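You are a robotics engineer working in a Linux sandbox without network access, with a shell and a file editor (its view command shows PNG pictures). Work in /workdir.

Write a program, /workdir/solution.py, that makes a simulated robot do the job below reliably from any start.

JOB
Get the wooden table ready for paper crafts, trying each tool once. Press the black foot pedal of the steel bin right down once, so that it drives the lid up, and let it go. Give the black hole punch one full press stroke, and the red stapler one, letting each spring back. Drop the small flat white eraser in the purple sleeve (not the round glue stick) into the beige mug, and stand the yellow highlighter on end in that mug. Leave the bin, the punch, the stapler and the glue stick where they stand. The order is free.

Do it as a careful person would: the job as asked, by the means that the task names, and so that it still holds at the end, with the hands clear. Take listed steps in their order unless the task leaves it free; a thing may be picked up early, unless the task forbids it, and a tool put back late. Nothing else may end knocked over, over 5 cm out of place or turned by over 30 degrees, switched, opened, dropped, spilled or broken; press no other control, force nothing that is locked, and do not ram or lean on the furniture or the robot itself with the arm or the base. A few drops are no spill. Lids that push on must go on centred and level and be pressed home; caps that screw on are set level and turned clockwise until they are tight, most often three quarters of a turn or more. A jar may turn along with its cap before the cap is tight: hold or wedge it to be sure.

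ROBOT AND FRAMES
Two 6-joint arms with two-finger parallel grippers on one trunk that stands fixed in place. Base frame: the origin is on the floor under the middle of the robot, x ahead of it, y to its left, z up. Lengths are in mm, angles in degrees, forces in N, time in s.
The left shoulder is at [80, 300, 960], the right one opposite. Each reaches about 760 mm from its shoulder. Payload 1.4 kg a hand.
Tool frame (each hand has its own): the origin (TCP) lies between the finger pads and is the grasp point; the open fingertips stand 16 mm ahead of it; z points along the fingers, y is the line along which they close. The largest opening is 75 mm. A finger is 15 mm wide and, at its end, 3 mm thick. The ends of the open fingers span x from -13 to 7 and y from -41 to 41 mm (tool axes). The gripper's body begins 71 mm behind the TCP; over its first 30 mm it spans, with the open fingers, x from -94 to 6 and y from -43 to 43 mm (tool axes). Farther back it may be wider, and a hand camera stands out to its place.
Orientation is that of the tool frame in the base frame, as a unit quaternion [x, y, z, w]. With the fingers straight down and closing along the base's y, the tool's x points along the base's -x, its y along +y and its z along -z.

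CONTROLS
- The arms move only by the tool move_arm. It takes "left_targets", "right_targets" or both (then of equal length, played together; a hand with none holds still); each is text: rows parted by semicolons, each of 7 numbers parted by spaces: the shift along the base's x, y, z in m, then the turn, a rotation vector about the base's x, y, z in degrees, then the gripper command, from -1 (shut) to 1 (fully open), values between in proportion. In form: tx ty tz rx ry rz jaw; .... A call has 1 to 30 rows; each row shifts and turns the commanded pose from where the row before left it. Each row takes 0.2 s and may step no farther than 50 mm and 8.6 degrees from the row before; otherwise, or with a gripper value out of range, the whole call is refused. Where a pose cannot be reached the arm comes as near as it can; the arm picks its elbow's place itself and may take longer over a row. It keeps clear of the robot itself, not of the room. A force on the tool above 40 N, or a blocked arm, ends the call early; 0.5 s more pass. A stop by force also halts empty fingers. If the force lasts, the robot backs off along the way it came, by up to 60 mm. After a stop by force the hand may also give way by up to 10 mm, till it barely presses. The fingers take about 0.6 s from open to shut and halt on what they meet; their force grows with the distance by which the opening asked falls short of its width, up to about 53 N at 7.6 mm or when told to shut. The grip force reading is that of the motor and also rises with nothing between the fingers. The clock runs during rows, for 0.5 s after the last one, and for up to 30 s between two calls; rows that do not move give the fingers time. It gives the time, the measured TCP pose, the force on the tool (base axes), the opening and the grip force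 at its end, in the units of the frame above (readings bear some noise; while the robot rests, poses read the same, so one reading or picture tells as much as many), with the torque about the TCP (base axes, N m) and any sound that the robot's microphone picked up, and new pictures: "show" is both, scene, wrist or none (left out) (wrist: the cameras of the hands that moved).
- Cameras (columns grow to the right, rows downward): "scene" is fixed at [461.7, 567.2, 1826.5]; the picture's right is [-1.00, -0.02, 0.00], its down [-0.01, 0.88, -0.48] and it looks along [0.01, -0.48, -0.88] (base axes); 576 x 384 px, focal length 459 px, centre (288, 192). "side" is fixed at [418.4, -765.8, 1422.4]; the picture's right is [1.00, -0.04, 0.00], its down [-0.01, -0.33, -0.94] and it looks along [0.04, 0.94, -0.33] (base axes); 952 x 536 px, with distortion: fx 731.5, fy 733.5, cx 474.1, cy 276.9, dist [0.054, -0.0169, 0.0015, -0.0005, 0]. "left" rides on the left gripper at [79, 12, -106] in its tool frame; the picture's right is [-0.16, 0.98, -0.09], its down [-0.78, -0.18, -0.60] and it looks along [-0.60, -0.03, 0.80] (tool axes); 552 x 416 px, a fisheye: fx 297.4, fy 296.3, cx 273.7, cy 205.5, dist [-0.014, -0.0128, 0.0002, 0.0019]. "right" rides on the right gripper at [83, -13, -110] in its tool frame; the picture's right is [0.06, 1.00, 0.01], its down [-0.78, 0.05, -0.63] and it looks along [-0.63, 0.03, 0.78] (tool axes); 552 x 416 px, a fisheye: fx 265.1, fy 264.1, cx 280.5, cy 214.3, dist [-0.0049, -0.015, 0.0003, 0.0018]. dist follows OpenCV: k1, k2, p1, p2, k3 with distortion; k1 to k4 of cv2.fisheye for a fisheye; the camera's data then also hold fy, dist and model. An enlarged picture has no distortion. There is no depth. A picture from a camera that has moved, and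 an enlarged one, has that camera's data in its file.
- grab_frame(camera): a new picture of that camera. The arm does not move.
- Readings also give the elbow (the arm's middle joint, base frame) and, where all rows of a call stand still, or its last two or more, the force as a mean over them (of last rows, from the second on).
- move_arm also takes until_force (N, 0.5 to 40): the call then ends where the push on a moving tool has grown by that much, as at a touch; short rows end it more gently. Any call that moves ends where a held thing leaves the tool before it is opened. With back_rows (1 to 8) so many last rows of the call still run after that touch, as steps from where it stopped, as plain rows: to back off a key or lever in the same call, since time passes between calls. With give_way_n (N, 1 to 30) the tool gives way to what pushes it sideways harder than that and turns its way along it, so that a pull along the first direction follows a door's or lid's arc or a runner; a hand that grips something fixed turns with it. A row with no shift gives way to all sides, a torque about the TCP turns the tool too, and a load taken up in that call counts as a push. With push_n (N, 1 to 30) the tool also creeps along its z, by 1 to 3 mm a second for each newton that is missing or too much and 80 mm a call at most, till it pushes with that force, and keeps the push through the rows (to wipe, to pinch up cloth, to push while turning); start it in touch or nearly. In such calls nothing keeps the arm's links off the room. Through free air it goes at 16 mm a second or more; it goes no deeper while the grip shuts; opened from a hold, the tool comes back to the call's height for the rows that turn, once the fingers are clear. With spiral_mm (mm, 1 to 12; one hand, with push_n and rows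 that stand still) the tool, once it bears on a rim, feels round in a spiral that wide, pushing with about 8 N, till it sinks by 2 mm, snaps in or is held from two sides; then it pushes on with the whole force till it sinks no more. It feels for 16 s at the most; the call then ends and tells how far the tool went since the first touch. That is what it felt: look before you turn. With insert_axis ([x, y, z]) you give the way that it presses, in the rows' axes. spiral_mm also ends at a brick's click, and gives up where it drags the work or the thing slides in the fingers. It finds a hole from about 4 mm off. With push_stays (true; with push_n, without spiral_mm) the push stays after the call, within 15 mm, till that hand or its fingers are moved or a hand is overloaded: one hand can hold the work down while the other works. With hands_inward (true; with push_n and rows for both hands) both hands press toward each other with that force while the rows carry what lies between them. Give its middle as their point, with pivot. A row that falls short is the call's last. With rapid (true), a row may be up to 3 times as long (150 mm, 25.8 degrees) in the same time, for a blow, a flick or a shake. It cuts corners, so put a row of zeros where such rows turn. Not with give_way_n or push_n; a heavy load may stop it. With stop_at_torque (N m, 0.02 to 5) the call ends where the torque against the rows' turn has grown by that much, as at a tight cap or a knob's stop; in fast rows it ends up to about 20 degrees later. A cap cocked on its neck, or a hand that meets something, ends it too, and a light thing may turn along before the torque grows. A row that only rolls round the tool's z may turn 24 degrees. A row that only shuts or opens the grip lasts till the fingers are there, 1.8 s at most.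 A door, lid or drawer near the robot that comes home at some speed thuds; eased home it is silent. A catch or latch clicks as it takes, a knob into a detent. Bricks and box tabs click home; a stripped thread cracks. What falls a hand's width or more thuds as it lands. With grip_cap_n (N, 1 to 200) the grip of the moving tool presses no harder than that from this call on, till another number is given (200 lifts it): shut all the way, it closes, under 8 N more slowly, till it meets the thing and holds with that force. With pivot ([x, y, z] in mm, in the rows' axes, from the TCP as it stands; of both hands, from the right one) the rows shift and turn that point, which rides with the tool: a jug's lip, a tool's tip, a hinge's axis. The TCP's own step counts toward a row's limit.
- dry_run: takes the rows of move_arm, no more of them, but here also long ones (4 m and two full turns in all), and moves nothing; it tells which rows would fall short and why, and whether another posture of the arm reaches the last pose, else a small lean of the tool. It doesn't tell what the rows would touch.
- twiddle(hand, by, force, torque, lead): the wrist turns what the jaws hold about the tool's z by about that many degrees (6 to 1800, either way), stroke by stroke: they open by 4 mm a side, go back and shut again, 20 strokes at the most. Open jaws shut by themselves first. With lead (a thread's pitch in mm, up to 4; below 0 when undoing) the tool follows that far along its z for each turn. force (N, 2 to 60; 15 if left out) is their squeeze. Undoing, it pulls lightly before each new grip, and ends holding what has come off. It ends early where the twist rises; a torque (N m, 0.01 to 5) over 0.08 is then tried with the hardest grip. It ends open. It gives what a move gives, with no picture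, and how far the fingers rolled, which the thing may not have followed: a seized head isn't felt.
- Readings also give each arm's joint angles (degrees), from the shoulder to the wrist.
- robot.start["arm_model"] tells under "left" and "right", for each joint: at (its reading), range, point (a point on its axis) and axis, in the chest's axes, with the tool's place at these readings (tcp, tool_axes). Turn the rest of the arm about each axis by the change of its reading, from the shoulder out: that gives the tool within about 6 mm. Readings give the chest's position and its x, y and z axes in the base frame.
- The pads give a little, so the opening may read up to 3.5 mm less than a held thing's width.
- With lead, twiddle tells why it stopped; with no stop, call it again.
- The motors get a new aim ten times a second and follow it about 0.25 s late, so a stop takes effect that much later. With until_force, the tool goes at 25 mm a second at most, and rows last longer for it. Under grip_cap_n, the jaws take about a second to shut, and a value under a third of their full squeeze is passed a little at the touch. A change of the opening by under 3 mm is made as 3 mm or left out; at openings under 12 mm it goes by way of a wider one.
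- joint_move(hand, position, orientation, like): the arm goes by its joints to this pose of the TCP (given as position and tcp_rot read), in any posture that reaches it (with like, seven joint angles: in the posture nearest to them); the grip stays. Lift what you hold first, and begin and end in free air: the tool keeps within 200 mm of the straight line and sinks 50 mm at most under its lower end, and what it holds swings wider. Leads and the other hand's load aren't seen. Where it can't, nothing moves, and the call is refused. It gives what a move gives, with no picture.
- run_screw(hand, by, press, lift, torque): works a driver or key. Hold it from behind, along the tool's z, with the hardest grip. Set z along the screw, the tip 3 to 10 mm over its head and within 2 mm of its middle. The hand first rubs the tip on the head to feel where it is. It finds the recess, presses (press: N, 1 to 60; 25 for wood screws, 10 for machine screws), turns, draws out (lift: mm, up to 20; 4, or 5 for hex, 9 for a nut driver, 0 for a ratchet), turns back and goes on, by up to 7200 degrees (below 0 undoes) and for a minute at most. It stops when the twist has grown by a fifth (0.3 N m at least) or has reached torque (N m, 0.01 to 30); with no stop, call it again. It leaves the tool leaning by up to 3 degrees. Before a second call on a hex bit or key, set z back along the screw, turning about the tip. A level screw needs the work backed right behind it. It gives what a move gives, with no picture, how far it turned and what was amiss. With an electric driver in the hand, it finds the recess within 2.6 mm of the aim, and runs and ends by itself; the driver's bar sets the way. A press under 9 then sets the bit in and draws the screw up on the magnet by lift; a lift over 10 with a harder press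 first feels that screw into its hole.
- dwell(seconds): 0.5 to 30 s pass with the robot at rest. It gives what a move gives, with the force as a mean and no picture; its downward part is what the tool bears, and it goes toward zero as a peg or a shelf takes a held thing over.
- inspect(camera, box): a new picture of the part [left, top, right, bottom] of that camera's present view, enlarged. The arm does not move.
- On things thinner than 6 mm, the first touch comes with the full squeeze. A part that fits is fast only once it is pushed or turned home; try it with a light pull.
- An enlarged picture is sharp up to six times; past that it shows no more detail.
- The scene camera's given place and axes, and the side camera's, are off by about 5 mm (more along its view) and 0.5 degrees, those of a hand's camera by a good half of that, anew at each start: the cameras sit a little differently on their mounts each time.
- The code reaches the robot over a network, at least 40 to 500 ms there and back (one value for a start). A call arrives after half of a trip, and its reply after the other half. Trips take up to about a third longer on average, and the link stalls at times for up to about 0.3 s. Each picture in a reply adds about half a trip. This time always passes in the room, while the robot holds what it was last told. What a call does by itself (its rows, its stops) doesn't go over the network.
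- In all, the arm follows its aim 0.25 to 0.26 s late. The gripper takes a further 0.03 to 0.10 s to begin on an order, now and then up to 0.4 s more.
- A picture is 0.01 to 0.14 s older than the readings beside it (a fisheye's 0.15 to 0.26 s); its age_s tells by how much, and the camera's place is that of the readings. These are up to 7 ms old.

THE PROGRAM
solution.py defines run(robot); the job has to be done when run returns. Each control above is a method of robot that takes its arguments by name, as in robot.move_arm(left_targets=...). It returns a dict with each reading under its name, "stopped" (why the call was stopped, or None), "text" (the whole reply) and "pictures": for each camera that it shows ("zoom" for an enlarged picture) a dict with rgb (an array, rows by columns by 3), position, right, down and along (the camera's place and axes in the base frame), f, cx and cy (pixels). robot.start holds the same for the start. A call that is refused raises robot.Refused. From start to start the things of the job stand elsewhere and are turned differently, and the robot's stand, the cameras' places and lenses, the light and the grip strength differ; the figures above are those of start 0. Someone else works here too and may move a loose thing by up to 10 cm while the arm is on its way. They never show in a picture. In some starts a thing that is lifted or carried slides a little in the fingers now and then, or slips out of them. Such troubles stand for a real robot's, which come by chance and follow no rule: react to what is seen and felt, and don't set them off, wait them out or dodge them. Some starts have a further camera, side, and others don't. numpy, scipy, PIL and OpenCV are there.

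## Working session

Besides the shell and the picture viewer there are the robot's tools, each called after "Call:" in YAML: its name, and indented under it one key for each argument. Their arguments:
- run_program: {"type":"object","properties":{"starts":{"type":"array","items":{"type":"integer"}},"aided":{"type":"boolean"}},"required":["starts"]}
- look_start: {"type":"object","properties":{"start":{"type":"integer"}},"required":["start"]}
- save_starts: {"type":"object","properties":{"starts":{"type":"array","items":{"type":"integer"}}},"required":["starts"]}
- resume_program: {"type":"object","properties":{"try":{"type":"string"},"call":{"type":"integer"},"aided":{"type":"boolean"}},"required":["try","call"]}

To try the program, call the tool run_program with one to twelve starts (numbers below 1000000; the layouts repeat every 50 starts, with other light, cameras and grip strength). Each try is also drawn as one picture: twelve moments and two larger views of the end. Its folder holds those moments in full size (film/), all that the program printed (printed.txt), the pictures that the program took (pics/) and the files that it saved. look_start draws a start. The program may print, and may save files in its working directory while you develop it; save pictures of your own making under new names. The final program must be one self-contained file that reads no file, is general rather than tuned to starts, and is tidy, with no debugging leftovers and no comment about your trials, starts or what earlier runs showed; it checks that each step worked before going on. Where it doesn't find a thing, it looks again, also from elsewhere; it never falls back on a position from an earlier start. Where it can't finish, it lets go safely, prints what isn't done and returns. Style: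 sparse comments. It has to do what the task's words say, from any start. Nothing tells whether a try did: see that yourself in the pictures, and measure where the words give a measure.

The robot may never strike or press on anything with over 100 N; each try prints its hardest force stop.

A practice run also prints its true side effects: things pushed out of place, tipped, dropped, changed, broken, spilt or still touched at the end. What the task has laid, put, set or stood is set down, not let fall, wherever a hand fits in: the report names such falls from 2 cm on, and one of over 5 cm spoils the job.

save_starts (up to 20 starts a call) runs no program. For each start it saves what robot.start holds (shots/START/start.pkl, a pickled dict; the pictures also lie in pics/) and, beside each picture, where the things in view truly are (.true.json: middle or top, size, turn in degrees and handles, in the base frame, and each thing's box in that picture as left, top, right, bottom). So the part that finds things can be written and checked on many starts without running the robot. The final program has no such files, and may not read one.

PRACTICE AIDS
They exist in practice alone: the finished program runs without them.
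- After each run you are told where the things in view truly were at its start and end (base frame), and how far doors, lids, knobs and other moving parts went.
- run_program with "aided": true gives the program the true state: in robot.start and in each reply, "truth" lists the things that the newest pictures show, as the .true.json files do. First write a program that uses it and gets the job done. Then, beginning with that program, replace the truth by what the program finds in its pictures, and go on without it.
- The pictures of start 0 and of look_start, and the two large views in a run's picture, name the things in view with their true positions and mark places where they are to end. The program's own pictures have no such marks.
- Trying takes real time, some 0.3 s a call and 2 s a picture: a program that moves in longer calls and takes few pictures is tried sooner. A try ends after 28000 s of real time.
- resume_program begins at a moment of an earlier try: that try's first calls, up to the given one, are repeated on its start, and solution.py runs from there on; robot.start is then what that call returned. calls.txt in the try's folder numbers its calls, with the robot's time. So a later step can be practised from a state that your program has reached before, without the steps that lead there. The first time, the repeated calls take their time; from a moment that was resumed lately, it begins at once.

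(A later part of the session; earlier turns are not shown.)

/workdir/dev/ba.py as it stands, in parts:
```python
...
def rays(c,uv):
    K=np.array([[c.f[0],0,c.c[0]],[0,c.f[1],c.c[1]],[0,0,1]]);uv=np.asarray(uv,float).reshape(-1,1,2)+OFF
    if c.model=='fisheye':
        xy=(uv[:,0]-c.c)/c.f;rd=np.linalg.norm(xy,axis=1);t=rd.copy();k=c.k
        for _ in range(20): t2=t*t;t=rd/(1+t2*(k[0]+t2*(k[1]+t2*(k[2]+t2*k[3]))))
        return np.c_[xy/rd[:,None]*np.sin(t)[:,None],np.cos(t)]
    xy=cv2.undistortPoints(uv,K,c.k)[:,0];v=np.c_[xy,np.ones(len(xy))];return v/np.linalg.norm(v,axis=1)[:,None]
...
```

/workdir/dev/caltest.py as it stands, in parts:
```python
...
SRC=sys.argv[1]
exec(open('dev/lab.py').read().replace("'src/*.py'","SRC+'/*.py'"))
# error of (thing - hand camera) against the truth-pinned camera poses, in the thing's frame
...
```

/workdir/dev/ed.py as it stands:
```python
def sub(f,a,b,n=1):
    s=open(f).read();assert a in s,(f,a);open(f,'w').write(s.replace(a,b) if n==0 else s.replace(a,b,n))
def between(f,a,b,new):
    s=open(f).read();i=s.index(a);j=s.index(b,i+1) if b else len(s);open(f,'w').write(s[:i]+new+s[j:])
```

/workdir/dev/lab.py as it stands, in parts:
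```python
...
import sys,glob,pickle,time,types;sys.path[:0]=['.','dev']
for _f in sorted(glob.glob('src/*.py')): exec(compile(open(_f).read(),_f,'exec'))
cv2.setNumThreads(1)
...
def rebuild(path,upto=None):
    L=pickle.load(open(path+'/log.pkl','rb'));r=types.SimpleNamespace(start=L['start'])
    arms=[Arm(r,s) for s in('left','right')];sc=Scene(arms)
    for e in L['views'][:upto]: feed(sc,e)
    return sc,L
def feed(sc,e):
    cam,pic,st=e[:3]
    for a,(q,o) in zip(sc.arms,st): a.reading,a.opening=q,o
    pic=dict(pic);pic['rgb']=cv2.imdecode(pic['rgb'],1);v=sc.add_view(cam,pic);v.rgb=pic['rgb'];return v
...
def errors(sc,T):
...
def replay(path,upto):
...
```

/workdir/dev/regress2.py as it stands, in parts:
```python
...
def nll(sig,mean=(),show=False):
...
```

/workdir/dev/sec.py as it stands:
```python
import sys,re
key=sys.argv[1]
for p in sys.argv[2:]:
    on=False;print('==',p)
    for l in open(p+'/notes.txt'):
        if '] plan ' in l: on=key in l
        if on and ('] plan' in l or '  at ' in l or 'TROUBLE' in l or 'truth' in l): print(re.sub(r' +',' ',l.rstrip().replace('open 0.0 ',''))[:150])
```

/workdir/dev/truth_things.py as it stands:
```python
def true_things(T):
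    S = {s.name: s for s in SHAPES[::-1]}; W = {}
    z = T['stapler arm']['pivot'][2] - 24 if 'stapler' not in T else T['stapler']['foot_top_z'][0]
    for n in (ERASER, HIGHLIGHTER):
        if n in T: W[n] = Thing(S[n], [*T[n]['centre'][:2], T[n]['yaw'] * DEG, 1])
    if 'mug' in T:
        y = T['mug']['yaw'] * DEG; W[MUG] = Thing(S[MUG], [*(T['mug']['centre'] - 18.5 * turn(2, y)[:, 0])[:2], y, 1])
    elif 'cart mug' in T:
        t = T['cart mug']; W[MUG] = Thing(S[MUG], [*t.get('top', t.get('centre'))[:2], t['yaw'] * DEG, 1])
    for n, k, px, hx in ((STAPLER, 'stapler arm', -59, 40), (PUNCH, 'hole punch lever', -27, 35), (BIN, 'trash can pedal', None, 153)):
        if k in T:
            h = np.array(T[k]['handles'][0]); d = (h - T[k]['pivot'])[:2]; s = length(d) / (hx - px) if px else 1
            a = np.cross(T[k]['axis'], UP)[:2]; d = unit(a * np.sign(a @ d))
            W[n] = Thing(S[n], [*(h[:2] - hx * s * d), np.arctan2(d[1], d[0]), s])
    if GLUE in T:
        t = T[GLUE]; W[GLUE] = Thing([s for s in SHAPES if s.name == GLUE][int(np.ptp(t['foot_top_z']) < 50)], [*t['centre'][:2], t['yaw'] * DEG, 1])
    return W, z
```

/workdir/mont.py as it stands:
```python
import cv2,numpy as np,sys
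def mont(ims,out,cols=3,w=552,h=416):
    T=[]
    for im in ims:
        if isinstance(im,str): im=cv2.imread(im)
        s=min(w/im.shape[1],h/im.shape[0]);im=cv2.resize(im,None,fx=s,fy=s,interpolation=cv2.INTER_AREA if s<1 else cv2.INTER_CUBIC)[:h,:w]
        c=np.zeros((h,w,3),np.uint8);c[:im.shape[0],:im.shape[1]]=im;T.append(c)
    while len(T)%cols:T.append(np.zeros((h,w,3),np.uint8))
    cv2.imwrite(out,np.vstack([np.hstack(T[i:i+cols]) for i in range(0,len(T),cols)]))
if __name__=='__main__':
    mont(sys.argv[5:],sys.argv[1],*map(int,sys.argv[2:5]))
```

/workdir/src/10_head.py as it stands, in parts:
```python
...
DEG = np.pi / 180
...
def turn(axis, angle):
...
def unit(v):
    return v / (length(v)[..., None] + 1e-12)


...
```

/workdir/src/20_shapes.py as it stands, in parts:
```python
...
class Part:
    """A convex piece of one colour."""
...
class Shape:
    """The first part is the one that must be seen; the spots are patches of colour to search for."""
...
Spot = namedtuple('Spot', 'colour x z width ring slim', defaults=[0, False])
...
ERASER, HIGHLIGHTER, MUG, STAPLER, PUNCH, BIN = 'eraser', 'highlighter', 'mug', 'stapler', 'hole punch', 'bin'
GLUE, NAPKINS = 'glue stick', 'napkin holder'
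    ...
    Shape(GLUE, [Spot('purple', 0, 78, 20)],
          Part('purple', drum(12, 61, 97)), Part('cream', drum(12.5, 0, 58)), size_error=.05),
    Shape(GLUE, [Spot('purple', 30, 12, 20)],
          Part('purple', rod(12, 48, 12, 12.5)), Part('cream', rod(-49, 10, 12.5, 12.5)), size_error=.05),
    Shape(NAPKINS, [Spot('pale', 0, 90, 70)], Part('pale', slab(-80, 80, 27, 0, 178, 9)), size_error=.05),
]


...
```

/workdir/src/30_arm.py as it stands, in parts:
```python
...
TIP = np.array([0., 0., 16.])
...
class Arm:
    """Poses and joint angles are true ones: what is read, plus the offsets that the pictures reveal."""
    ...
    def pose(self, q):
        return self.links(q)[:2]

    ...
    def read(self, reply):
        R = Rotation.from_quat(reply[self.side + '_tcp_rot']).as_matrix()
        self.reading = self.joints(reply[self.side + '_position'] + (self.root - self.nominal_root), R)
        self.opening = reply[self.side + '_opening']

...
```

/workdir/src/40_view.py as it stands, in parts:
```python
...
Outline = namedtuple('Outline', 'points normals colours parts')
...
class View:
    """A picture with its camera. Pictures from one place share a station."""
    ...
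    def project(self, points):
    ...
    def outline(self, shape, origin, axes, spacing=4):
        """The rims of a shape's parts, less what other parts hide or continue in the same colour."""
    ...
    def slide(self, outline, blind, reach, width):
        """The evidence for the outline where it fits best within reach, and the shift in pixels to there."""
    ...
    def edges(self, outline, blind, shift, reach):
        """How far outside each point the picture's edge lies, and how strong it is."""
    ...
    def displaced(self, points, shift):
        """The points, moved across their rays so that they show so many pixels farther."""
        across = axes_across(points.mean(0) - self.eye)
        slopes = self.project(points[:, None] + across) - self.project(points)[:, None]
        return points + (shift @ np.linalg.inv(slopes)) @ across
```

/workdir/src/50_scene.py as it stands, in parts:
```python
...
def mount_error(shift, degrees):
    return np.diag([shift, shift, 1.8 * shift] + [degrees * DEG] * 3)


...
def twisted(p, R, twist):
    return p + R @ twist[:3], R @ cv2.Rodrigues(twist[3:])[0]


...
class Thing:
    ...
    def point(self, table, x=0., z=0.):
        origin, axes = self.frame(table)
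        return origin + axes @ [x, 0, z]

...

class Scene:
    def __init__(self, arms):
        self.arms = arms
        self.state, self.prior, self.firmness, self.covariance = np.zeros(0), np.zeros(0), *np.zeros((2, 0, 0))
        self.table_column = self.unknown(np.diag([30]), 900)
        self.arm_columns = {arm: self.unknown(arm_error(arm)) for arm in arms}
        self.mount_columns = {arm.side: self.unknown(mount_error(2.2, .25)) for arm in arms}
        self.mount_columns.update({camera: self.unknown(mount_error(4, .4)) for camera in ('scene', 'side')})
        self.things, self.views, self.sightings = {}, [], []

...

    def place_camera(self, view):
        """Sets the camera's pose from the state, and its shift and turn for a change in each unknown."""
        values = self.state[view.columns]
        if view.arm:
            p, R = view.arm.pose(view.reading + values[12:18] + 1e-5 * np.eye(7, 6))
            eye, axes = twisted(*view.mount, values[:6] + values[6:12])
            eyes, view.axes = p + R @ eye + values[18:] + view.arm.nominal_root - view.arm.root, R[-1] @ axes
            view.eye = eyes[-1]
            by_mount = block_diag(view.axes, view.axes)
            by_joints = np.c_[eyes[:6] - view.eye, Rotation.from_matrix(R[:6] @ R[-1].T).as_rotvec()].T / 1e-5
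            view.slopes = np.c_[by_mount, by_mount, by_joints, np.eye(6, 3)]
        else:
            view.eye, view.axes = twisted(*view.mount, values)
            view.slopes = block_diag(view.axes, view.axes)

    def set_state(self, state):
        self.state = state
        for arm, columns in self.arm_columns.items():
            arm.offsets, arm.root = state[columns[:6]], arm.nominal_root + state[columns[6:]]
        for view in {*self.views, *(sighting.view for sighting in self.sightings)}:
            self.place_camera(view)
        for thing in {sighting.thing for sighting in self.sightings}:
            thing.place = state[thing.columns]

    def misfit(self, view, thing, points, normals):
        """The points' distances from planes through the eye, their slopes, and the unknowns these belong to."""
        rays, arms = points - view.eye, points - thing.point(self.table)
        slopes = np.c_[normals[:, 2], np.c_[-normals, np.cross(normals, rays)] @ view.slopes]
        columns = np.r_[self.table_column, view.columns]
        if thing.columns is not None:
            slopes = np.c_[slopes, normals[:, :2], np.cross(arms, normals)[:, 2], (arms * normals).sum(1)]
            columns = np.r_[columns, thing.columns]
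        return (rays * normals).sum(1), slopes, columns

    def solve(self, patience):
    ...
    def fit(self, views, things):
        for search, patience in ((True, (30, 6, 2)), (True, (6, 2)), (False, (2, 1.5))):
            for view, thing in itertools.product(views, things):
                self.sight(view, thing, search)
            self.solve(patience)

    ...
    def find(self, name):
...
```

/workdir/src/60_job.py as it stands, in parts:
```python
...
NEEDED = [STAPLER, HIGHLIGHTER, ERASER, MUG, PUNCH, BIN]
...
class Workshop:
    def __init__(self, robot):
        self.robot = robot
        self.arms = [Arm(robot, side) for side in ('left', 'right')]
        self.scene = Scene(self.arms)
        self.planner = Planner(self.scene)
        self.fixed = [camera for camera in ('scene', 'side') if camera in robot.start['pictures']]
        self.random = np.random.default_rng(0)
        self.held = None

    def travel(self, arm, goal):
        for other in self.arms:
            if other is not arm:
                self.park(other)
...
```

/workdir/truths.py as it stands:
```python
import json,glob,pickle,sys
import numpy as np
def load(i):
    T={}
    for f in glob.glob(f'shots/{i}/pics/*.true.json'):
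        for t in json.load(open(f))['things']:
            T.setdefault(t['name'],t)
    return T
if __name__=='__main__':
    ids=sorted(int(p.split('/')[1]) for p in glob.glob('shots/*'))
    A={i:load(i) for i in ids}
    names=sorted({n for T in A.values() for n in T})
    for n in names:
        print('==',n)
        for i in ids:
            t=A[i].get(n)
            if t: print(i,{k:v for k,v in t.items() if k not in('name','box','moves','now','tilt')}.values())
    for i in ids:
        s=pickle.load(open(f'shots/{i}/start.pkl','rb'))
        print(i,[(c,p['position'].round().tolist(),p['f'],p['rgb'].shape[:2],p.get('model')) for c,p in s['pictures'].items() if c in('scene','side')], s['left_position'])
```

```bash
cd /workdir && grep -A1 -E "start14|start3" /tmp/old.txt; python3 dev/sec.py punch runs/011_start14 runs/011_start3 runs/011_start1 runs/011_start0
```

```text
runs/011_start14 z+1 stap+5(2,-0,0) high+7(4,0,-0) eras+7(2,1,-1) mug+6(3,-1,-1) hole+6(1,-1,-0) bin+4(0,-2,-0) glue+6(3,-1,-98) napk:NONE
     bin[ 0  0 -1] bin[ 0  0 -1] hol[1 0 0] hol[-1 -2  2] hol[-3 -1  2] hol[-1 -1  1] sta[0 0 1] sta[0 0 1] era[-2  0  1] era[-2  0  1] mug[-1 -2  1] mug[-1 -1  1] mug[-1 -1  1] hig[ 1 -1  1] hig[-1 -1  3] mug[-2 -3  2] mug[-1 -6  0] mug[-1 -3  2]
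runs/011_start3 z+3 stap+6(0,0,0) high+6(-1,-1,1) eras+5(-0,-1,0) mug+5(-1,-1,1) hole+5(-1,-1,-0) bin+3(-1,1,-0) glue+5(-2,-1,-90) napk:NONE
     hol[0 0 2] hol[-1  0  2] era[0 0 1] sta[1 2 0] era[-1  1 -1] era[-1 -1 -1] mug[0 1 0] mug[0 1 0] mug[0 1 0] mug[0 2 0] hig[ 0  0 -1] hig[0 0 0] mug[0 1 1] mug[4 1 0]
== runs/011_start14
[51|12] plan hole punch left cost 108 tilt 61 bank 5 None True [-28.7 59.6 34.8 26. 12.9 -1.7]
[52|12] at [-1.4 -1.6 14.8] rot 1 lag 1 aimz -1 [8.5, -3.8, 1.2] -0.0 F=0
[53|12] at [-1.1 3. 4.6] rot 0 lag 0 aimz 3 [10.3, -6.5, 2.6] -0.0 F=0
[54|12] at [ 2.5 1.2 -0.9] rot 0 lag 0 aimz 8 [9.4, -5.3, 1.6] -0.0 F=0
[55|12] at [ 0.8 -1.3 9.9] rot 0 lag 0 aimz -3 [-11.2, 5.9, -1.8] -0.0 F=0
[56|12] at [ 0.2 -1.8 11.5] rot 1 lag 1 aimz -4 [-7.0, 3.4, -2.5] -0.0 F=0
[58|13] at [-3.6 3.5 1.8] rot 1 lag 1 aimz -9 [0.9, -0.6, 1.3] -0.0 F=0
[59|13] at [ 6.9 -2.6 -8.2] rot 3 lag 4 aimz -31 [1.5, -1.2, 2.5] -0.0 F=4
[62|13] at [27.6 -7.8 40.3] rot 1 lag 1 aimz 7 [10.2, -5.0, 2.1] -0.0 F=6
[62|13] TROUBLE the hole punch went down by only 10 mm
[63|13] at [28.8 -7.5 38. ] rot 1 lag 1 aimz 9 [7.6, -5.1, 2.1] -0.0 F=0
[64|13] at [28.8 -7.4 38. ] rot 1 lag 1 aimz 9 [6.7, -3.2, 2.1] -0.0 F=0
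[67|16] plan hole punch left cost 115 tilt 61 bank 5 None True [-28.6 59.5 35. 25.8 12.7 -1.6]
[68|16] at [-0.1 -2.3 14.9] rot 1 lag 1 aimz -1 [-10.2, 6.1, -3.3] -0.0 F=0
[69|16] at [-0.8 0.7 5.6] rot 0 lag 0 aimz 1 [0.3, 0.0, 0.3] -0.0 F=0
[71|17] at [-2.9 2.8 1.5] rot 1 lag 1 aimz -3 [-1.9, 1.1, 1.4] -0.0 F=0
[72|17] at [ 10.4 -1. -19.6] rot 4 lag 3 aimz -20 [-10.8, 6.7, -1.1] -0.0 F=4
[75|17] at [27.1 -6.8 38.9] rot 1 lag 1 aimz 8 [8.5, -3.3, 2.0] -0.0 F=6
== runs/011_start3
[48|12] plan hole punch left cost 77 tilt 55 bank 12 None True [-18.5 55.1 41.1 28.7 0.9 14.4]
[49|12] at [ 2.3 -0.8 18.5] rot 0 lag 0 aimz -5 [-13.6, 4.2, -3.0] -0.0 F=0
[50|12] at [-1.4 1. 10.2] rot 1 lag 1 aimz -7 [6.5, -2.2, 2.7] -0.0 F=0
[51|12] at [-0.1 2. 4.2] rot 0 lag 0 aimz -1 [13.7, -4.3, 4.1] -0.0 F=0
[52|12] at [-0.7 1.9 4.2] rot 1 lag 1 aimz -1 [14.3, -5.3, 3.5] -0.0 F=0
[53|12] at [-0.6 -0.5 4.2] rot 1 lag 1 aimz -1 [13.3, -4.3, 4.3] -0.0 F=0
[56|14] at [-1. 2.7 2.6] rot 2 lag 2 aimz -6 [9.6, -3.0, 3.0] -0.0 F=0
[57|14] at [ 1.6 -2.2 1.3] rot 1 lag 6 aimz -36 [-3.9, 1.5, 1.8] -0.0 F=4
[58|14] at [-0.7 -1.5 -3.2] rot 1 lag 10 aimz -57 [-9.5, 3.8, 2.6] 1.8 F=6
[59|14] at [-1. -0.1 -7.9] rot 1 lag 15 aimz -80 [3.1, 1.5, 8.8] 5.0 F=8
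[60|14] at [ -1.4 -1.7 -12.2] rot 1 lag 20 aimz -102 [7.2, -1.8, 11.1] 6.8 F=11
[61|14] at [ -0.3 -1.8 -15.9] rot 2 lag 24 aimz -124 [1.3, 1.5, 13.3] 9.1 F=14
[62|14] at [ 1.4 -3.5 -19.1] rot 2 lag 29 aimz -143 [-4.8, 4.2, 14.0] 10.8 F=16
[63|14] at [ 11.7 -2. -21.8] rot 1 lag 28 aimz -140 [-7.3, 3.1, 13.6] 14.1 F=22
[64|14] at [ 11.4 -2. -21.5] rot 1 lag 28 aimz -140 [-3.2, 1.9, 13.6] 14.0 F=0
[65|14] at [ 4. -26.7 43.2] rot 1 lag 1 aimz 7 [11.6, -3.6, 3.6] -0.0 F=0
== runs/011_start1
[45|12] plan hole punch right cost 195 tilt 70 bank -63 None True [ 27.1 65.3 35.5 9.1 9. -74.6]
[46|12] at [-1.8 2.6 21.7] rot 1 lag 1 aimz -8 [-15.3, -8.1, -1.2] -0.0 F=0
[47|12] at [ 1.3 -0.3 7. ] rot 0 lag 0 aimz -7 [-2.7, -1.5, 0.5] -0.0 F=0
[49|13] at [ 0.2 -1.4 2.5] rot 1 lag 1 aimz -12 [0.9, 0.1, 1.9] -0.0 F=0
[50|13] at [ 1.1 0.3 -2.6] rot 1 lag 7 aimz -48 [8.4, 3.6, 3.2] -0.0 F=4
[51|13] at [ 2.1 -1. -8.1] rot 0 lag 14 aimz -83 [3.2, 0.9, 5.8] 2.4 F=6
[52|13] at [ 4. -0.4 -13.7] rot 0 lag 20 aimz -116 [8.0, 2.3, 8.7] 5.2 F=8
[53|13] at [ 5.8 0.3 -18.4] rot 0 lag 25 aimz -149 [3.2, 0.3, 10.1] 7.7 F=11
[54|13] at [ 7. 0.6 -22.9] rot 1 lag 31 aimz -179 [5.5, 2.2, 13.5] 10.6 F=14
[55|13] at [ 6.8 0.6 -23.2] rot 1 lag 31 aimz -179 [2.6, 2.0, 12.9] 10.8 F=19
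[56|13] at [ 6.6 0.7 -23. ] rot 1 lag 31 aimz -179 [0.0, -0.7, 12.0] 10.6 F=0
[57|13] at [15.8 27. 34.5] rot 1 lag 1 aimz 7 [11.3, 6.1, 1.7] -0.0 F=0
== runs/011_start0
[48|12] plan hole punch left cost 68 tilt 45 bank 11 None True [-17.2 52.6 38.4 43.9 0.9 14.1]
[49|12] at [ 4.3 0. 17.9] rot 1 lag 1 aimz -4 [-5.5, 2.2, -0.2] -0.0 F=0
[50|12] at [-1.8 -0.8 13.9] rot 1 lag 1 aimz -10 [6.2, -1.2, 4.0] -0.0 F=0
[51|12] at [-3.4 -2.5 5. ] rot 1 lag 1 aimz -1 [12.8, -3.7, 3.9] -0.0 F=0
[52|12] at [-0.4 -0.4 4.2] rot 1 lag 1 aimz -0 [9.7, -4.1, 3.2] -0.0 F=0
[54|13] at [-2.5 -0.8 2.4] rot 2 lag 2 aimz -5 [11.1, -4.4, 4.9] -0.0 F=0
[55|13] at [2.2 1.2 2.9] rot 1 lag 6 aimz -31 [3.0, -1.0, 3.9] -0.0 F=4
[56|13] at [ 3.4 1. -0.7] rot 1 lag 9 aimz -47 [4.1, -1.5, 6.9] 2.4 F=6
[57|13] at [ 0.4 -1.3 -7.8] rot 1 lag 14 aimz -62 [6.2, -2.7, 9.2] 6.3 F=8
[58|13] at [ 6. 3.8 -13.2] rot 1 lag 18 aimz -80 [2.4, -1.6, 12.0] 9.5 F=11
[59|13] at [ 6.1 1.9 -17.1] rot 0 lag 22 aimz -98 [0.9, -1.4, 13.3] 11.9 F=14
[60|13] at [ 9.9 3.7 -22.6] rot 1 lag 25 aimz -110 [-1.9, -0.6, 14.3] 16.0 F=16
[61|13] at [ 10.7 4.1 -26.5] rot 1 lag 28 aimz -127 [1.1, -0.6, 19.6] 16.0 F=18
[62|13] at [ 8.9 0.5 -28.3] rot 0 lag 33 aimz -142 [0.7, 0.0, 20.3] 16.0 F=21
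[63|13] at [ 8.9 0.5 -28.4] rot 0 lag 33 aimz -142 [0.2, -0.7, 19.5] 16.0 F=0
[64|13] at [18.2 12.7 50.9] rot 0 lag 0 aimz 4 [9.4, -2.1, 3.1] -0.0 F=0
```

```bash
cd /workdir && cat > /tmp/t.py <<'E'
import sys
SRC=sys.argv[1]
exec(open('dev/lab.py').read().replace("'src/*.py'","SRC+'/*.py'"))
for path,i in (('runs/011_start14',12),('runs/011_start14',16),('runs/011_start3',12),('runs/011_start0',12),('runs/011_start1',12)):
    sc,L=replay(path,i);v=feed(sc,L['views'][i]);a=v.arm;p,R=a.pose(a.q);t=sc.things[PUNCH]
    print(path,(p+R@TIP-t.point(sc.table))@turn(2,t.place[2]),'scale',round(t.place[3],3),'mount',sc.state[sc.mount_columns[a.side]][:3],a.offsets/DEG,a.root,'z in thing',R[:,2]@turn(2,t.place[2]),L['truth']['hole punch']['size'])
E
python3 /tmp/t.py src > /tmp/a & python3 /tmp/t.py /tmp/src_old; wait; cat /tmp/a
```

```text
runs/011_start14 [26.5 -1.1 81.5] scale 0.97 mount [ 0.1  2.1 -6. ] [-0.2  0.6 -1.2 -2.2  0.5 -1.6] [ 60. 300. 960.] z in thing [-0.9  0.1 -0.5] [108.0, 98.0, 36.0]
runs/011_start14 [26.7  4.2 75.2] scale 0.972 mount [ 0.5  1.9 -6.2] [-0.5  0.5 -1.2 -1.9  0.7 -1.9] [ 60. 300. 960.] z in thing [-0.9  0.1 -0.5] [108.0, 98.0, 36.0]
runs/011_start3 [27.9  1.6 73.5] scale 0.968 mount [ 0.4 -0.5  4.4] [-0.1  1.1 -2.   4.4  1.4 -0.1] [ 60. 300. 960.] z in thing [-0.2  0.8 -0.6] [107.0, 98.0, 35.0]
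runs/011_start0 [26.8 -2.  73.2] scale 0.973 mount [-1.3 -0.  -1.3] [ 0.5  1.4 -1.6  4.2  1.4 -2.2] [ 60. 300. 960.] z in thing [-0.6 -0.4 -0.7] [107.0, 98.0, 35.0]
runs/011_start1 [30.4 -2.9 79.2] scale 1.011 mount [1.  0.1 1.3] [ 0.5  0.3 -0.5  0.4 -0.6 -1.2] [  60. -300.  960.] z in thing [-0.4 -0.8 -0.3] [112.0, 103.0, 37.0]
runs/011_start14 [32.2 -0.6 83.7] scale 0.972 mount [ 1.3 -1.7 -3.1] [ 0.3  0.5 -0.2 -3.3  0.5 -1.3] [ 46.7 296.8 963.3] z in thing [-0.9  0.1 -0.5] [108.0, 98.0, 36.0]
runs/011_start14 [31.2  3.9 76.8] scale 0.971 mount [ 1.4 -2.2 -2.4] [ 0.1  0.6 -0.2 -3.5  0.5 -1.5] [ 46.2 297.6 963.6] z in thing [-0.9  0.1 -0.5] [108.0, 98.0, 36.0]
runs/011_start3 [24.9  9.4 71.8] scale 0.969 mount [-1.6  2.5 -3.7] [-0.3  0.4 -0.1  3.3  1.3 -0.1] [ 71.2 295.9 960.6] z in thing [-0.2  0.8 -0.6] [107.0, 98.0, 35.0]
runs/011_start0 [22.9 -4.9 71. ] scale 0.97 mount [-1.1  1.6 -6.2] [-0.1  0.6 -0.   3.4  1.6 -2.5] [ 73.2 299.7 961.7] z in thing [-0.6 -0.4 -0.7] [107.0, 98.0, 35.0]
runs/011_start1 [30.6 -1.6 79.8] scale 1.012 mount [ 0.9 -0.2  2.3] [ 0.3  0.2 -0.1 -0.1 -0.5 -1.4] [  58.8 -298.8  961.4] z in thing [-0.4 -0.8 -0.3] [112.0, 103.0, 37.0]
```

```bash
cd /workdir && cat >> dev/regress2.py <<'E'
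sig={'p': 1.03, 'r': 0.14, 'mount': 2.27, 'along': 4.27, 'mrot': 0.23, 'hoffa': 0.25, 'hoffw': 1.84, 'root': 1.73}
nll(sig,('mount','along','mrot','root'),True)
for f,s,y,C,B,I in D:
    N=C+np.diag(np.tile([sig['p']**2]*3+[(sig['r']*DEG)**2]*3,len(y)//6));K=N+sum(sig[k]**2*B[k]@B[k].T for k in B if k in sig);a=np.linalg.solve(K,y)
    print(f,s,len(I),*[(sig[k]**2*B[k].T@a,np.sqrt(np.diag(sig[k]**2*np.eye(B[k].shape[1])-sig[k]**4*B[k].T@np.linalg.solve(K,B[k])))) for k in('mount','along')])
E
python3 dev/regress2.py | tail -19 | sed 's/array//g'; python3 mont.py view/st.png 3 552 416 shots/{0,14,3}/pics/000_left.png shots/{0,14,3}/pics/000_right.png 2>&1 | tail -1; ls view/st*
```

```text
    mean ('mount', 'along', 'mrot', 'root') [-1.58, 2.4, -2.71, 0.14, 0.36, -0.58, -0.51, 0.8, -2.71]
runs/010_start2/poses.pkl left 12 (([2.4, 4.1]), ([0.7, 0.6])) (([-7.6]), ([1.]))
runs/010_start2/poses.pkl right 2 (([ 0.7, -0.3]), ([1.7, 1.7])) (([2.7]), ([2.1]))
runs/011_start0/poses.pkl left 20 (([-2.1,  2.4]), ([0.6, 0.6])) (([-6.5]), ([0.8]))
runs/011_start0/poses.pkl right 3 (([-1.1,  0.3]), ([1.4, 1.3])) (([-1.4]), ([1.7]))
runs/011_start1/poses.pkl left 11 (([-1.2,  3. ]), ([0.7, 0.6])) (([-2.]), ([0.7]))
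runs/011_start1/poses.pkl right 7 (([0.4, 0.7]), ([1.1, 1. ])) (([4.3]), ([1.3]))
runs/011_start14/poses.pkl left 16 (([ 1.9, -2.2]), ([0.7, 0.7])) (([-1.7]), ([0.7]))
runs/011_start14/poses.pkl right 7 (([3.7, 1.1]), ([1.4, 1.2])) (([3.6]), ([1.6]))
runs/011_start3/poses.pkl left 16 (([-2.1,  3. ]), ([0.6, 0.6])) (([-3.4]), ([0.7]))
runs/011_start3/poses.pkl right 3 (([0.8, 0.2]), ([1.1, 1.3])) (([0.8]), ([1.8]))
runs/011_start4/poses.pkl left 11 (([-0.2,  0.4]), ([0.7, 0.8])) (([-3.9]), ([0.9]))
runs/011_start4/poses.pkl right 12 (([-0.5,  3.5]), ([0.7, 0.7])) (([3.9]), ([0.9]))
runs/011_start5/poses.pkl left 15 (([-2.2, -0.2]), ([0.7, 0.8])) (([-2.6]), ([0.9]))
runs/011_start5/poses.pkl right 4 (([1. , 2.3]), ([1.1, 1. ])) (([-6.8]), ([1.9]))
runs/011_start6/poses.pkl left 20 (([2.6, 4.6]), ([0.6, 0.5])) (([0.7]), ([0.7]))
runs/011_start6/poses.pkl right 2 (([-1.5, -0.1]), ([1.6, 1.6])) (([-6.4]), ([2.]))
runs/011_start7/poses.pkl left 13 (([-2.5,  0.5]), ([0.8, 0.8])) (([-3.2]), ([0.9]))
runs/011_start7/poses.pkl right 7 (([0.8, 2.2]), ([0.9, 0.9])) (([-0.6]), ([1.2]))
view/st.png
```

View /workdir/view/st.png

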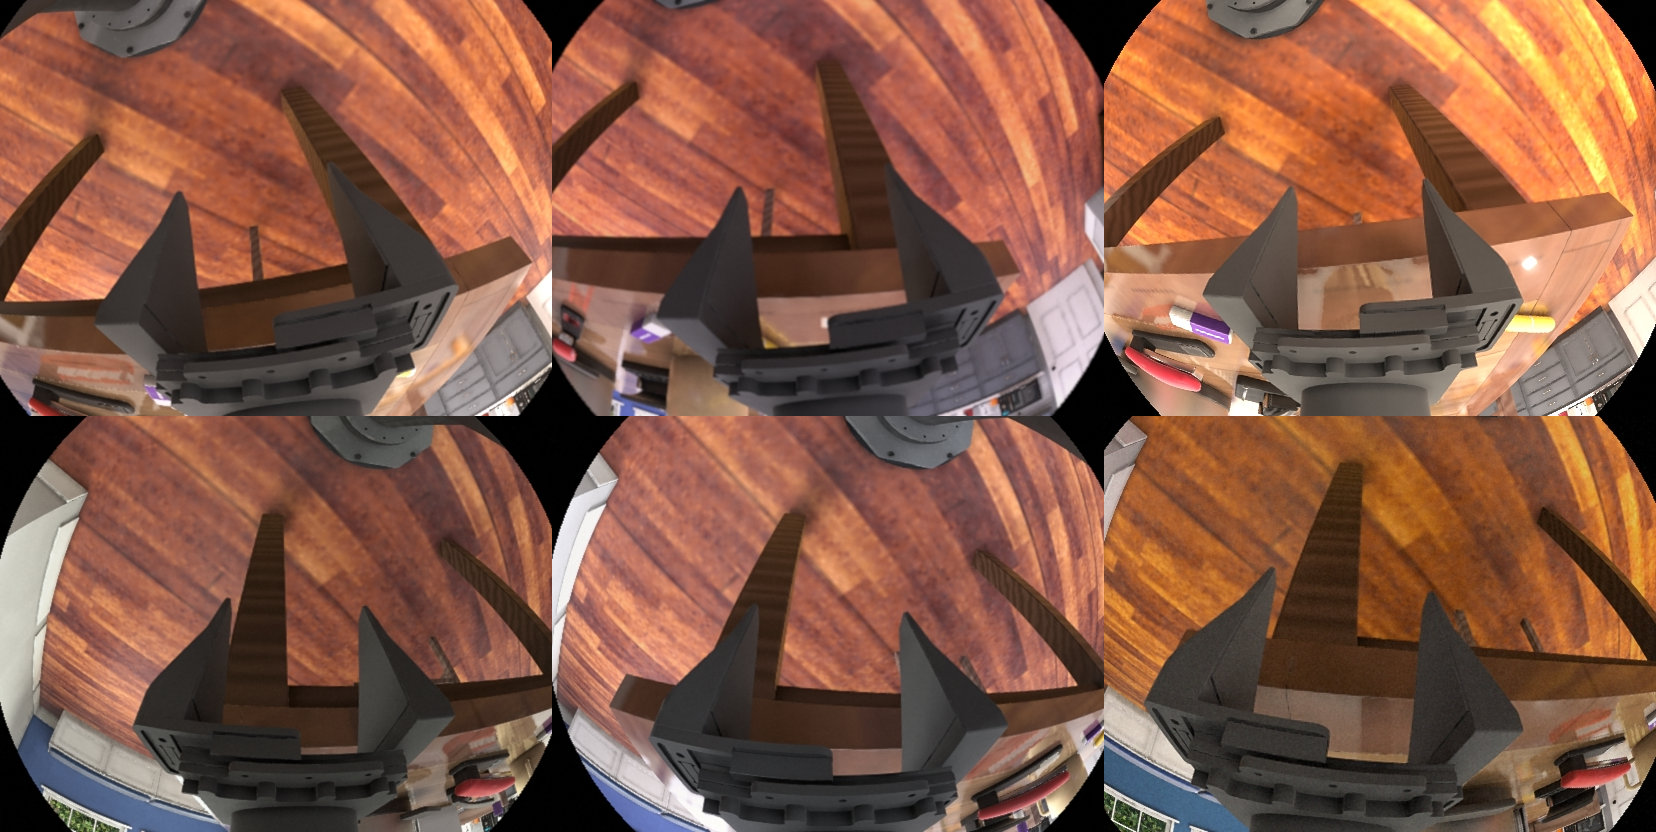

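```bash
cd /workdir && cat dev/handcheck.py
```

```text
import sys;sys.path[:0]=['.','dev']
import pickle,cv2,numpy as np
from base import *
from cam import Cam,patch
from mont import mont
def hb(opening,camera):
    F=[(-1,2,11,5),(-3,2,2,8),(-3,4,-10,9),(-14,4,-12,8),(-3,6,-24,10),(-16,6,-24,10),(-28,6,-26,9),(-4,11,-38,13),(-24,11,-38,13),(-42,9,-39,12),
       (-5,17,-53,16),(-28,17,-54,16),(-50,15,-53,16),(-68,12,-58,14),(-84,10,-66,12)]
    b=[(x,s*(opening/2+y),z,r) for x,y,z,r in F for s in(-1,1)]
    b+=[(x,y,-76,15) for x in(-10,-44,-78) for y in(-34,-12,12,34)]
    b+=[(-44,0,z,33) for z in(-95,-130,-165)]
    b+=[(*(camera+[7,0,-9]),17)]
    b+=[(*(camera+[7,0,-9]+t*(np.array([-20,0,-125])-camera)),9) for t in(.25,.5,.75)]
    return np.array(b,float)
def draw(c,P,r):
    im=c.rgb[...,::-1].copy();im=(255*(im/255.)**.6).astype(np.uint8)
    for p,rr in zip(P,r):
        z=p-c.pos
        if np.linalg.norm(z)<rr+20 or z@c.R[:,2]<15: continue
        z/=np.linalg.norm(z);x=np.cross(z,[0,.1,1.]);x/=np.linalg.norm(x);y=np.cross(z,x);a=np.linspace(0,6.283,24)[:,None]
        cv2.polylines(im,[c.project(p+rr*(x*np.cos(a)+y*np.sin(a))).astype(np.int32)],True,(0,255,0),1)
    return im
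ims=[]
for s in(0,1,2,5):
    st=pickle.load(open(f'shots/{s}/start.pkl','rb'));h='left' if s%2 else 'right'
    p=np.array(st[h+'_position']);R=Rot.from_quat(st[h+'_tcp_rot']).as_matrix();c=Cam(st['pictures'][h]);B=hb(75,R.T@(c.pos-p))
    ims.append(draw(c,p+B[:,:3]@R.T,B[:,3]))
L=pickle.load(open('runs/003_start0/log.pkl','rb'));st=L[0][1];h='left'
p=np.array(st[h+'_position']);R=Rot.from_quat(st[h+'_tcp_rot']).as_matrix();c=Cam(st['pictures'][h]);cam=R.T@(c.pos-p);cR=R.T@c.R
ch=Chain([60,300,960])
D=[v for v in pickle.load(open('dev/ba0.pkl','rb')) if v[0]=='left']
from scipy.optimize import least_squares
def res(x):
    o=[]
    for v in D:
        p0,R0=ch.pose(v[2]);p1,R1=ch.pose(v[2]+x);o+=list(p1-p0-v[3])+list(3*(Rot.from_matrix(R1@R0.T).as_rotvec(degrees=True)-v[1][3:]))
    return o
off=least_squares(res,np.zeros(6),loss='soft_l1').x;print(np.degrees(off))
for i in(1,4,7,10):
    c=Cam(L[i][1]['pictures']['left']);R=c.R@cR.T;p=c.pos-R@cam;q=ch.joints(p,R)+off
    p,R,elbow,kn,motor=ch.links(q);B=hb(75,cam)
    P=np.r_[p+B[:,:3]@R.T,[motor]+[kn+t*(elbow-kn) for t in(0,.2,.4,.6,.8,1)]];r=np.r_[B[:,3],[45]*7]
    for j in(1,2):
        im=draw(Cam(L[i+j][1]['pictures']['zoom']),P,r);ims.append(im if j==1 else im[:,120:840])
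mont(ims,'view/a.png',4,500,380)
```

```bash
cd /workdir && cat > dev/fingers.py <<'E'
exec(open('dev/lab.py').read())
def shape(a):
    c=np.array([(a[0],0,a[6]),(a[1],0,a[6]),(a[0],a[2],a[6]),(a[0],0,-30),(a[0],a[3],-30),(a[4],0,-30),(a[0],a[5],0),(a[7],0,0)])+[0,37.5,0]
    return Shape('f',[],Part('dark',c),Part('dark',c*[1,-1,1]))
def dist(a,eye,rays):
    o=[]
    for part in shape(a).parts:
        r=unit(part.corners-eye);h=ConvexHull(np.r_[np.zeros((1,3)),r*1000]).equations;h=h[abs(h[:,3])<1e-6]
        o.append((rays@h[:,:3].T).max(1)*140)
    return np.min(o,0)
a=np.array([5.5,-5,1.5,17,-40,5.5,16,-15]);S=np.diag(mount_error(2.2,.25));data=[]
for s in range(38):
    st=pickle.load(open(f'shots/{s}/start.pkl','rb'))
    for h in('left','right'):
        arm=Arm(types.SimpleNamespace(start=st),h);v=View(st['pictures'][h],None);p,R=arm.pose(arm.reading);v.maps=v.maps.astype(np.float16);v.rgb=st['pictures'][h]['rgb']
        data.append([s,h,v,((v.eye-p)@R,R.T@v.axes),np.zeros(6),arm.opening])
print({d[5] for d in data})
for it in range(7):
    A=np.diag(1/np.square([3,3,1,3,5,3,3,5.]));g=np.zeros(8);rms=[]
    for d in data:
        s,h,v,m,t,_=d;v.eye,v.axes=twisted(*m,t);keep=v.maps;v.maps=keep.astype(np.float32)
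        o=v.outline(shape(a),np.zeros(3),np.eye(3),1.5);o=Outline(*[x[o.points[:,2]>-29] for x in o])
        sh=v.slide(o,v.blind,9,2)[1] if it==0 else np.zeros(2)
        out,w=v.edges(o,v.blind,sh,2.5 if it<3 else 1.2);v.maps=keep
        cr=unit(v.displaced(o.points+out[:,None]*o.normals,sh)-v.eye)@v.axes
        def res(x):
            e,ax=twisted(*m,x[:6]);return dist(x[6:],e,cr@ax.T)
        x=np.r_[t,a];r=res(x);J=np.array([(res(x+1e-3*e*np.r_[S,np.ones(8)])-r)/1e-3 for e in np.eye(14)]).T/np.r_[S,np.ones(8)]
        W=w**2*.25/(.5**2+(r/(6 if it<2 else 2))**2);H=J.T*W@J;b=-J.T@(W*r);H[:6,:6]+=np.diag(1/S**2);b[:6]-=t/S**2
        K=np.linalg.inv(H[:6,:6]);A+=H[6:,6:]-H[6:,:6]@K@H[:6,6:];g+=b[6:]-H[6:,:6]@K@b[:6];v.upd=K,b[:6],H[:6,6:];rms.append(np.sqrt((w*r*r).sum()/w.sum()))
    da=np.linalg.solve(A,g);a=a+da
    for d in data: K,b,Hs=d[2].upd;d[4]=d[4]+K@(b-Hs@da)
    T=np.array([d[4] for d in data]);print(a,np.round(np.percentile(rms,[50,90,100]),2).tolist(),T[:,:3].mean(0),T[:,:3].std(0),flush=True)
for d in data:
    if d[0] in(2,0,1,14,3,4,5,6,7): print(d[0],d[1],d[4][:3],np.sqrt(np.diag(d[2].upd[0]))[:3])
ims=[]
for d in [data[i] for i in(0,1,30,31,36,43)]:
    v=d[2];v.eye,v.axes=twisted(*d[3],d[4]);im=cv2.resize(v.rgb[...,::-1],None,fx=2,fy=2,interpolation=cv2.INTER_CUBIC)
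    for u in v.project(v.outline(shape(a),np.zeros(3),np.eye(3),1.5).points): cv2.circle(im,tuple((2*u+.5).round().astype(int).tolist()),1,(0,255,0),-1)
    ims.append(im[280:640,260:820])
mont(ims,'view/a.png',3,560,360)
E
time python3 dev/fingers.py
```

```text
{75.1, 75.0, 74.9}
[  6.2  -5.8   1.5  14.6 -37.2   5.5  13.5 -15. ] [1.8, 2.63, 3.54] [-0.2  0.2 -0.8] [1.3 1.8 2.2]
[  7.3  -5.6   1.1  13.2 -36.7   5.5  13.2 -15. ] [0.56, 0.83, 1.28] [-0.2  0.3 -1.1] [1.4 1.8 3.2]
[  7.5  -5.7   2.3  13.2 -36.8   4.1  13.4 -15. ] [0.5, 0.81, 1.28] [-0.2  0.2 -0.9] [1.4 1.7 3.4]
[  7.1  -6.    1.7  13.2 -37.7   4.1  14.2 -15. ] [0.41, 0.52, 0.62] [-0.2 -0.  -0.1] [1.4 1.7 3.4]
[  7.1  -6.    1.4  13.1 -37.6   4.1  14.2 -15. ] [0.32, 0.42, 0.51] [-0.2 -0.  -0. ] [1.4 1.7 3.5]
[  7.1  -6.1   1.3  12.9 -37.6   4.1  14.2 -15. ] [0.3, 0.4, 0.48] [-0.2 -0.  -0. ] [1.4 1.7 3.5]
[  7.2  -6.1   1.2  12.8 -37.6   4.1  14.2 -15. ] [0.29, 0.39, 0.47] [-0.2 -0.  -0. ] [1.4 1.7 3.5]
0 left [-1.   1.3 -4.4] [0.6 0.6 0.6]
0 right [-1.1 -2.7  2.1] [0.6 0.6 0.6]
1 left [-0.2  1.9 -0.6] [0.6 0.6 0.6]
1 right [-0.2  1.8  4.7] [0.6 0.6 0.6]
2 left [ 2.4  2.2 -6.7] [0.7 0.6 0.6]
2 right [-2.  -1.   4.1] [0.6 0.6 0.6]
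3 left [-2.7  1.1 -1.4] [0.6 0.6 0.6]
3 right [ 0.  -0.2  1.2] [0.6 0.6 0.5]
4 left [ 0.1 -1.  -2.7] [0.6 0.6 0.6]
4 right [-1.4  2.7  4.3] [0.6 0.6 0.6]
5 left [-2.7 -1.9 -1.7] [0.6 0.6 0.5]
5 right [ 0.3  0.1 -6. ] [0.7 0.6 0.6]
6 left [2.6 3.5 2. ] [0.6 0.6 0.6]
6 right [-0.5 -2.5 -3.7] [0.7 0.6 0.8]
7 left [-2.6 -0.9 -1.4] [0.6 0.6 0.6]
7 right [ 0.3 -0.8  0.8] [0.6 0.6 0.5]
14 left [ 1.7 -2.8  0.6] [0.6 0.6 0.6]
14 right [ 2.4 -0.   4.9] [0.6 0.6 0.7]
real	0m7.418s
user	0m6.386s
sys	0m0.553s
```

View /workdir/view/a.png

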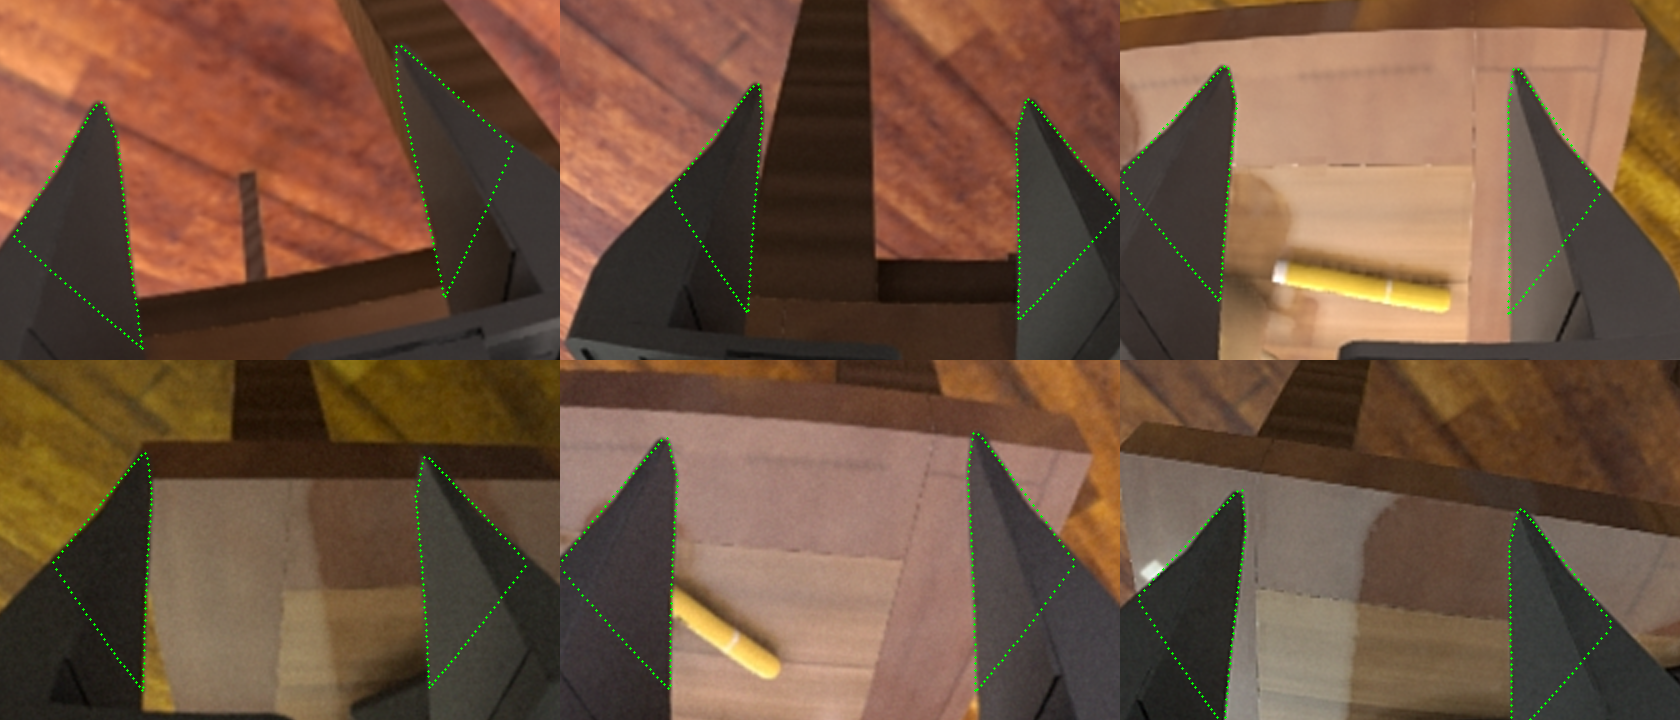

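```bash
cd /workdir && python3 - <<'E'
exec(open('/workdir/dev/ed.py').read())
f='src/20_shapes.py'
sub(f,"""size_error=.05),
]
""","""size_error=.05),
]
OPEN_FINGER = np.array([(7.2, 37.5, 14.2), (7.2, 38.7, 14.2), (-6.1, 37.5, 14.2),
                        (7.2, 37.5, -30), (7.2, 50.3, -30), (-37.6, 37.5, -30)])
OPEN_FINGERS = Shape('fingers', [Spot('dark', 0, 0, 0)], Part('dark', OPEN_FINGER), Part('dark', OPEN_FINGER * [1, -1, 1]))
""")
f='src/50_scene.py'
sub(f,"""class Scene:
""",'''class Fingers(Thing):
    """The open fingers at the tool's pose as read."""

    def __init__(self, arm):
        self.shape, self.pose, self.columns = OPEN_FINGERS, arm.pose(arm.reading), None
        self.place = self.pose[0]

    def frame(self, table):
        return self.pose


class Scene:
''')
sub(f,"np.diag([shift, shift, 1.8 * shift]","np.diag([shift, shift, 2.2 * shift]")
sub(f,"mount_error(2.2, .25)","mount_error(1.7, .25)")
sub(f,"mount_error(4, .4)","mount_error(3.5, .4)")
sub(f,"""    def place_camera(self, view):""",'''    def calibrate(self, arm, picture):
        """Learns how a hand's camera sits on its mount from where the open fingers show."""
        view = View(picture, None)
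        view.arm, view.columns, view.mount = None, self.mount_columns[arm.side], (view.eye, view.axes)
        self.place_camera(view)
        self.fit([view], [Fingers(arm)])

    def place_camera(self, view):''')
sub(f,"""        for thing in {sighting.thing for sighting in self.sightings}:
""","""        for thing in {sighting.thing for sighting in self.sightings if sighting.thing.columns is not None}:
""")
sub(f,"slopes = np.c_[normals[:, 2], ","slopes = np.c_[normals @ (thing.point(1) - thing.point(0)), ")
f='src/60_job.py'
sub(f,"""        self.held = None

""","""        self.held = None
        for arm in self.arms:
            self.scene.calibrate(arm, robot.start['pictures'][arm.side])

""")
sub('dev/lab.py',"sc=Scene(arms)\n","sc=Scene(arms)\n    for a in arms: sc.calibrate(a,L['start']['pictures'][a.side])\n")
E
python3 /tmp/t.py src & cat > /tmp/u.py <<'E'
exec(open('dev/lab.py').read())
o=[]
for s in range(38):
    st=pickle.load(open(f'shots/{s}/start.pkl','rb'));arms=[Arm(types.SimpleNamespace(start=st),h) for h in('left','right')];sc=Scene(arms)
    for a in arms: sc.calibrate(a,st['pictures'][a.side])
    if len(sc.sightings)<2 or s in(0,1,2,14): print(s,len(sc.sightings),*[sc.state[sc.mount_columns[a.side]][:3] for a in arms])
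    o.append(tuple(np.round(st['left_position'],-1)))
print(set(o))
for p in ('runs/008_start15','runs/008_start12'):
  try:
    sc,L=rebuild(p,7)
    for k in NEEDED+[GLUE]: sc.find(k)
    sc.fit(sc.views,sc.things.values());print(errors(sc,load(int(p.split('start')[1]))),[(a.root,a.offsets/DEG) for a in sc.arms])
  except Exception as e: print(e)
E
python3 /tmp/u.py; wait
```

```text
0 2 [-0.9  0.9 -3.6] [-1.  -1.9  1.2]
1 2 [-0.2  1.4 -0. ] [-0.2  1.8  4.2]
2 2 [ 2.1  1.5 -5.3] [-1.8 -0.7  3.5]
14 2 [ 1.7 -2.1  0.1] [2.2 0.2 4.2]
20 0 [0. 0. 0.] [0. 0. 0.]
{(np.float64(310.0), np.float64(300.0), np.float64(1030.0)), (np.float64(300.0), np.float64(250.0), np.float64(890.0)), (np.float64(300.0), np.float64(300.0), np.float64(890.0)), (np.float64(400.0), np.float64(300.0), np.float64(890.0)), (np.float64(400.0), np.float64(300.0), np.float64(880.0)), (np.float64(390.0), np.float64(300.0), np.float64(890.0)), (np.float64(310.0), np.float64(300.0), np.float64(890.0)), (np.float64(310.0), np.float64(300.0), np.float64(880.0))}
z+2 stap+5(1,1,0) high+6(0,1,-0) eras+7(1,1,-0) mug+7(0,1,-1) hole+5(-1,1,-1) bin:NONE glue+7(1,0,-2) napk:NONE [(array([ 62.8, 299.7, 958.3]), array([-0.1, -0.3,  0. ,  0.7, -1. ,  5.6])), (array([  60. , -303.5,  960.6]), array([-0.3,  0. ,  0.1,  0.3,  0.9,  0.9]))]
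z+3 stap+4(2,1,0) high+4(3,1,-0) eras+5(3,1,1) mug+5 hole+3(1,1,0) bin+3(3,2,-2) glue+4 napk:NONE [(array([ 71.2, 304.3, 958.1]), array([-0.1,  0.2,  0. ,  2.8, -0.7, -3.3])), (array([  60., -300.,  960.]), array([0., 0., 0., 0., 0., 0.]))]
runs/011_start14 [34.9 -0.1 83.9] scale 0.972 mount [ 1.9 -2.1 -0.4] [ 0.2  0.6 -0.2 -3.2  0.6 -1.4] [ 46.4 298.4 963. ] z in thing [-0.9  0.1 -0.5] [108.0, 98.0, 36.0]
runs/011_start14 [33.6  4.3 76.5] scale 0.971 mount [ 2.2 -2.2 -0.2] [ 0.   0.8 -0.2 -3.4  0.6 -1.6] [ 46.1 299.4 963.2] z in thing [-0.9  0.1 -0.5] [108.0, 98.0, 36.0]
runs/011_start3 [24.   8.5 72.6] scale 0.97 mount [-2.9  2.  -2. ] [-0.2  0.6 -0.1  3.   1.3 -0.1] [ 70.  296.3 962. ] z in thing [-0.2  0.8 -0.6] [107.0, 98.0, 35.0]
runs/011_start0 [23.2 -4.6 71.4] scale 0.969 mount [-0.8  1.5 -4.7] [-0.   0.7 -0.2  3.5  1.6 -2.6] [ 72.5 299.3 960.9] z in thing [-0.6 -0.4 -0.7] [107.0, 98.0, 35.0]
runs/011_start1 [29.2  0.  78.7] scale 1.011 mount [0.  1.4 4.2] [ 0.3  0.4 -0.2 -0.  -0.6 -1.3] [  58.4 -299.6  961.5] z in thing [-0.4 -0.8 -0.3] [112.0, 103.0, 37.0]
```

```bash
cd /workdir && python3 mont.py view/st.png 4 480 360 shots/20/pics/000_{left,right,scene,side}.png 2>&1 | tail -1
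```

```text
(no output)
```

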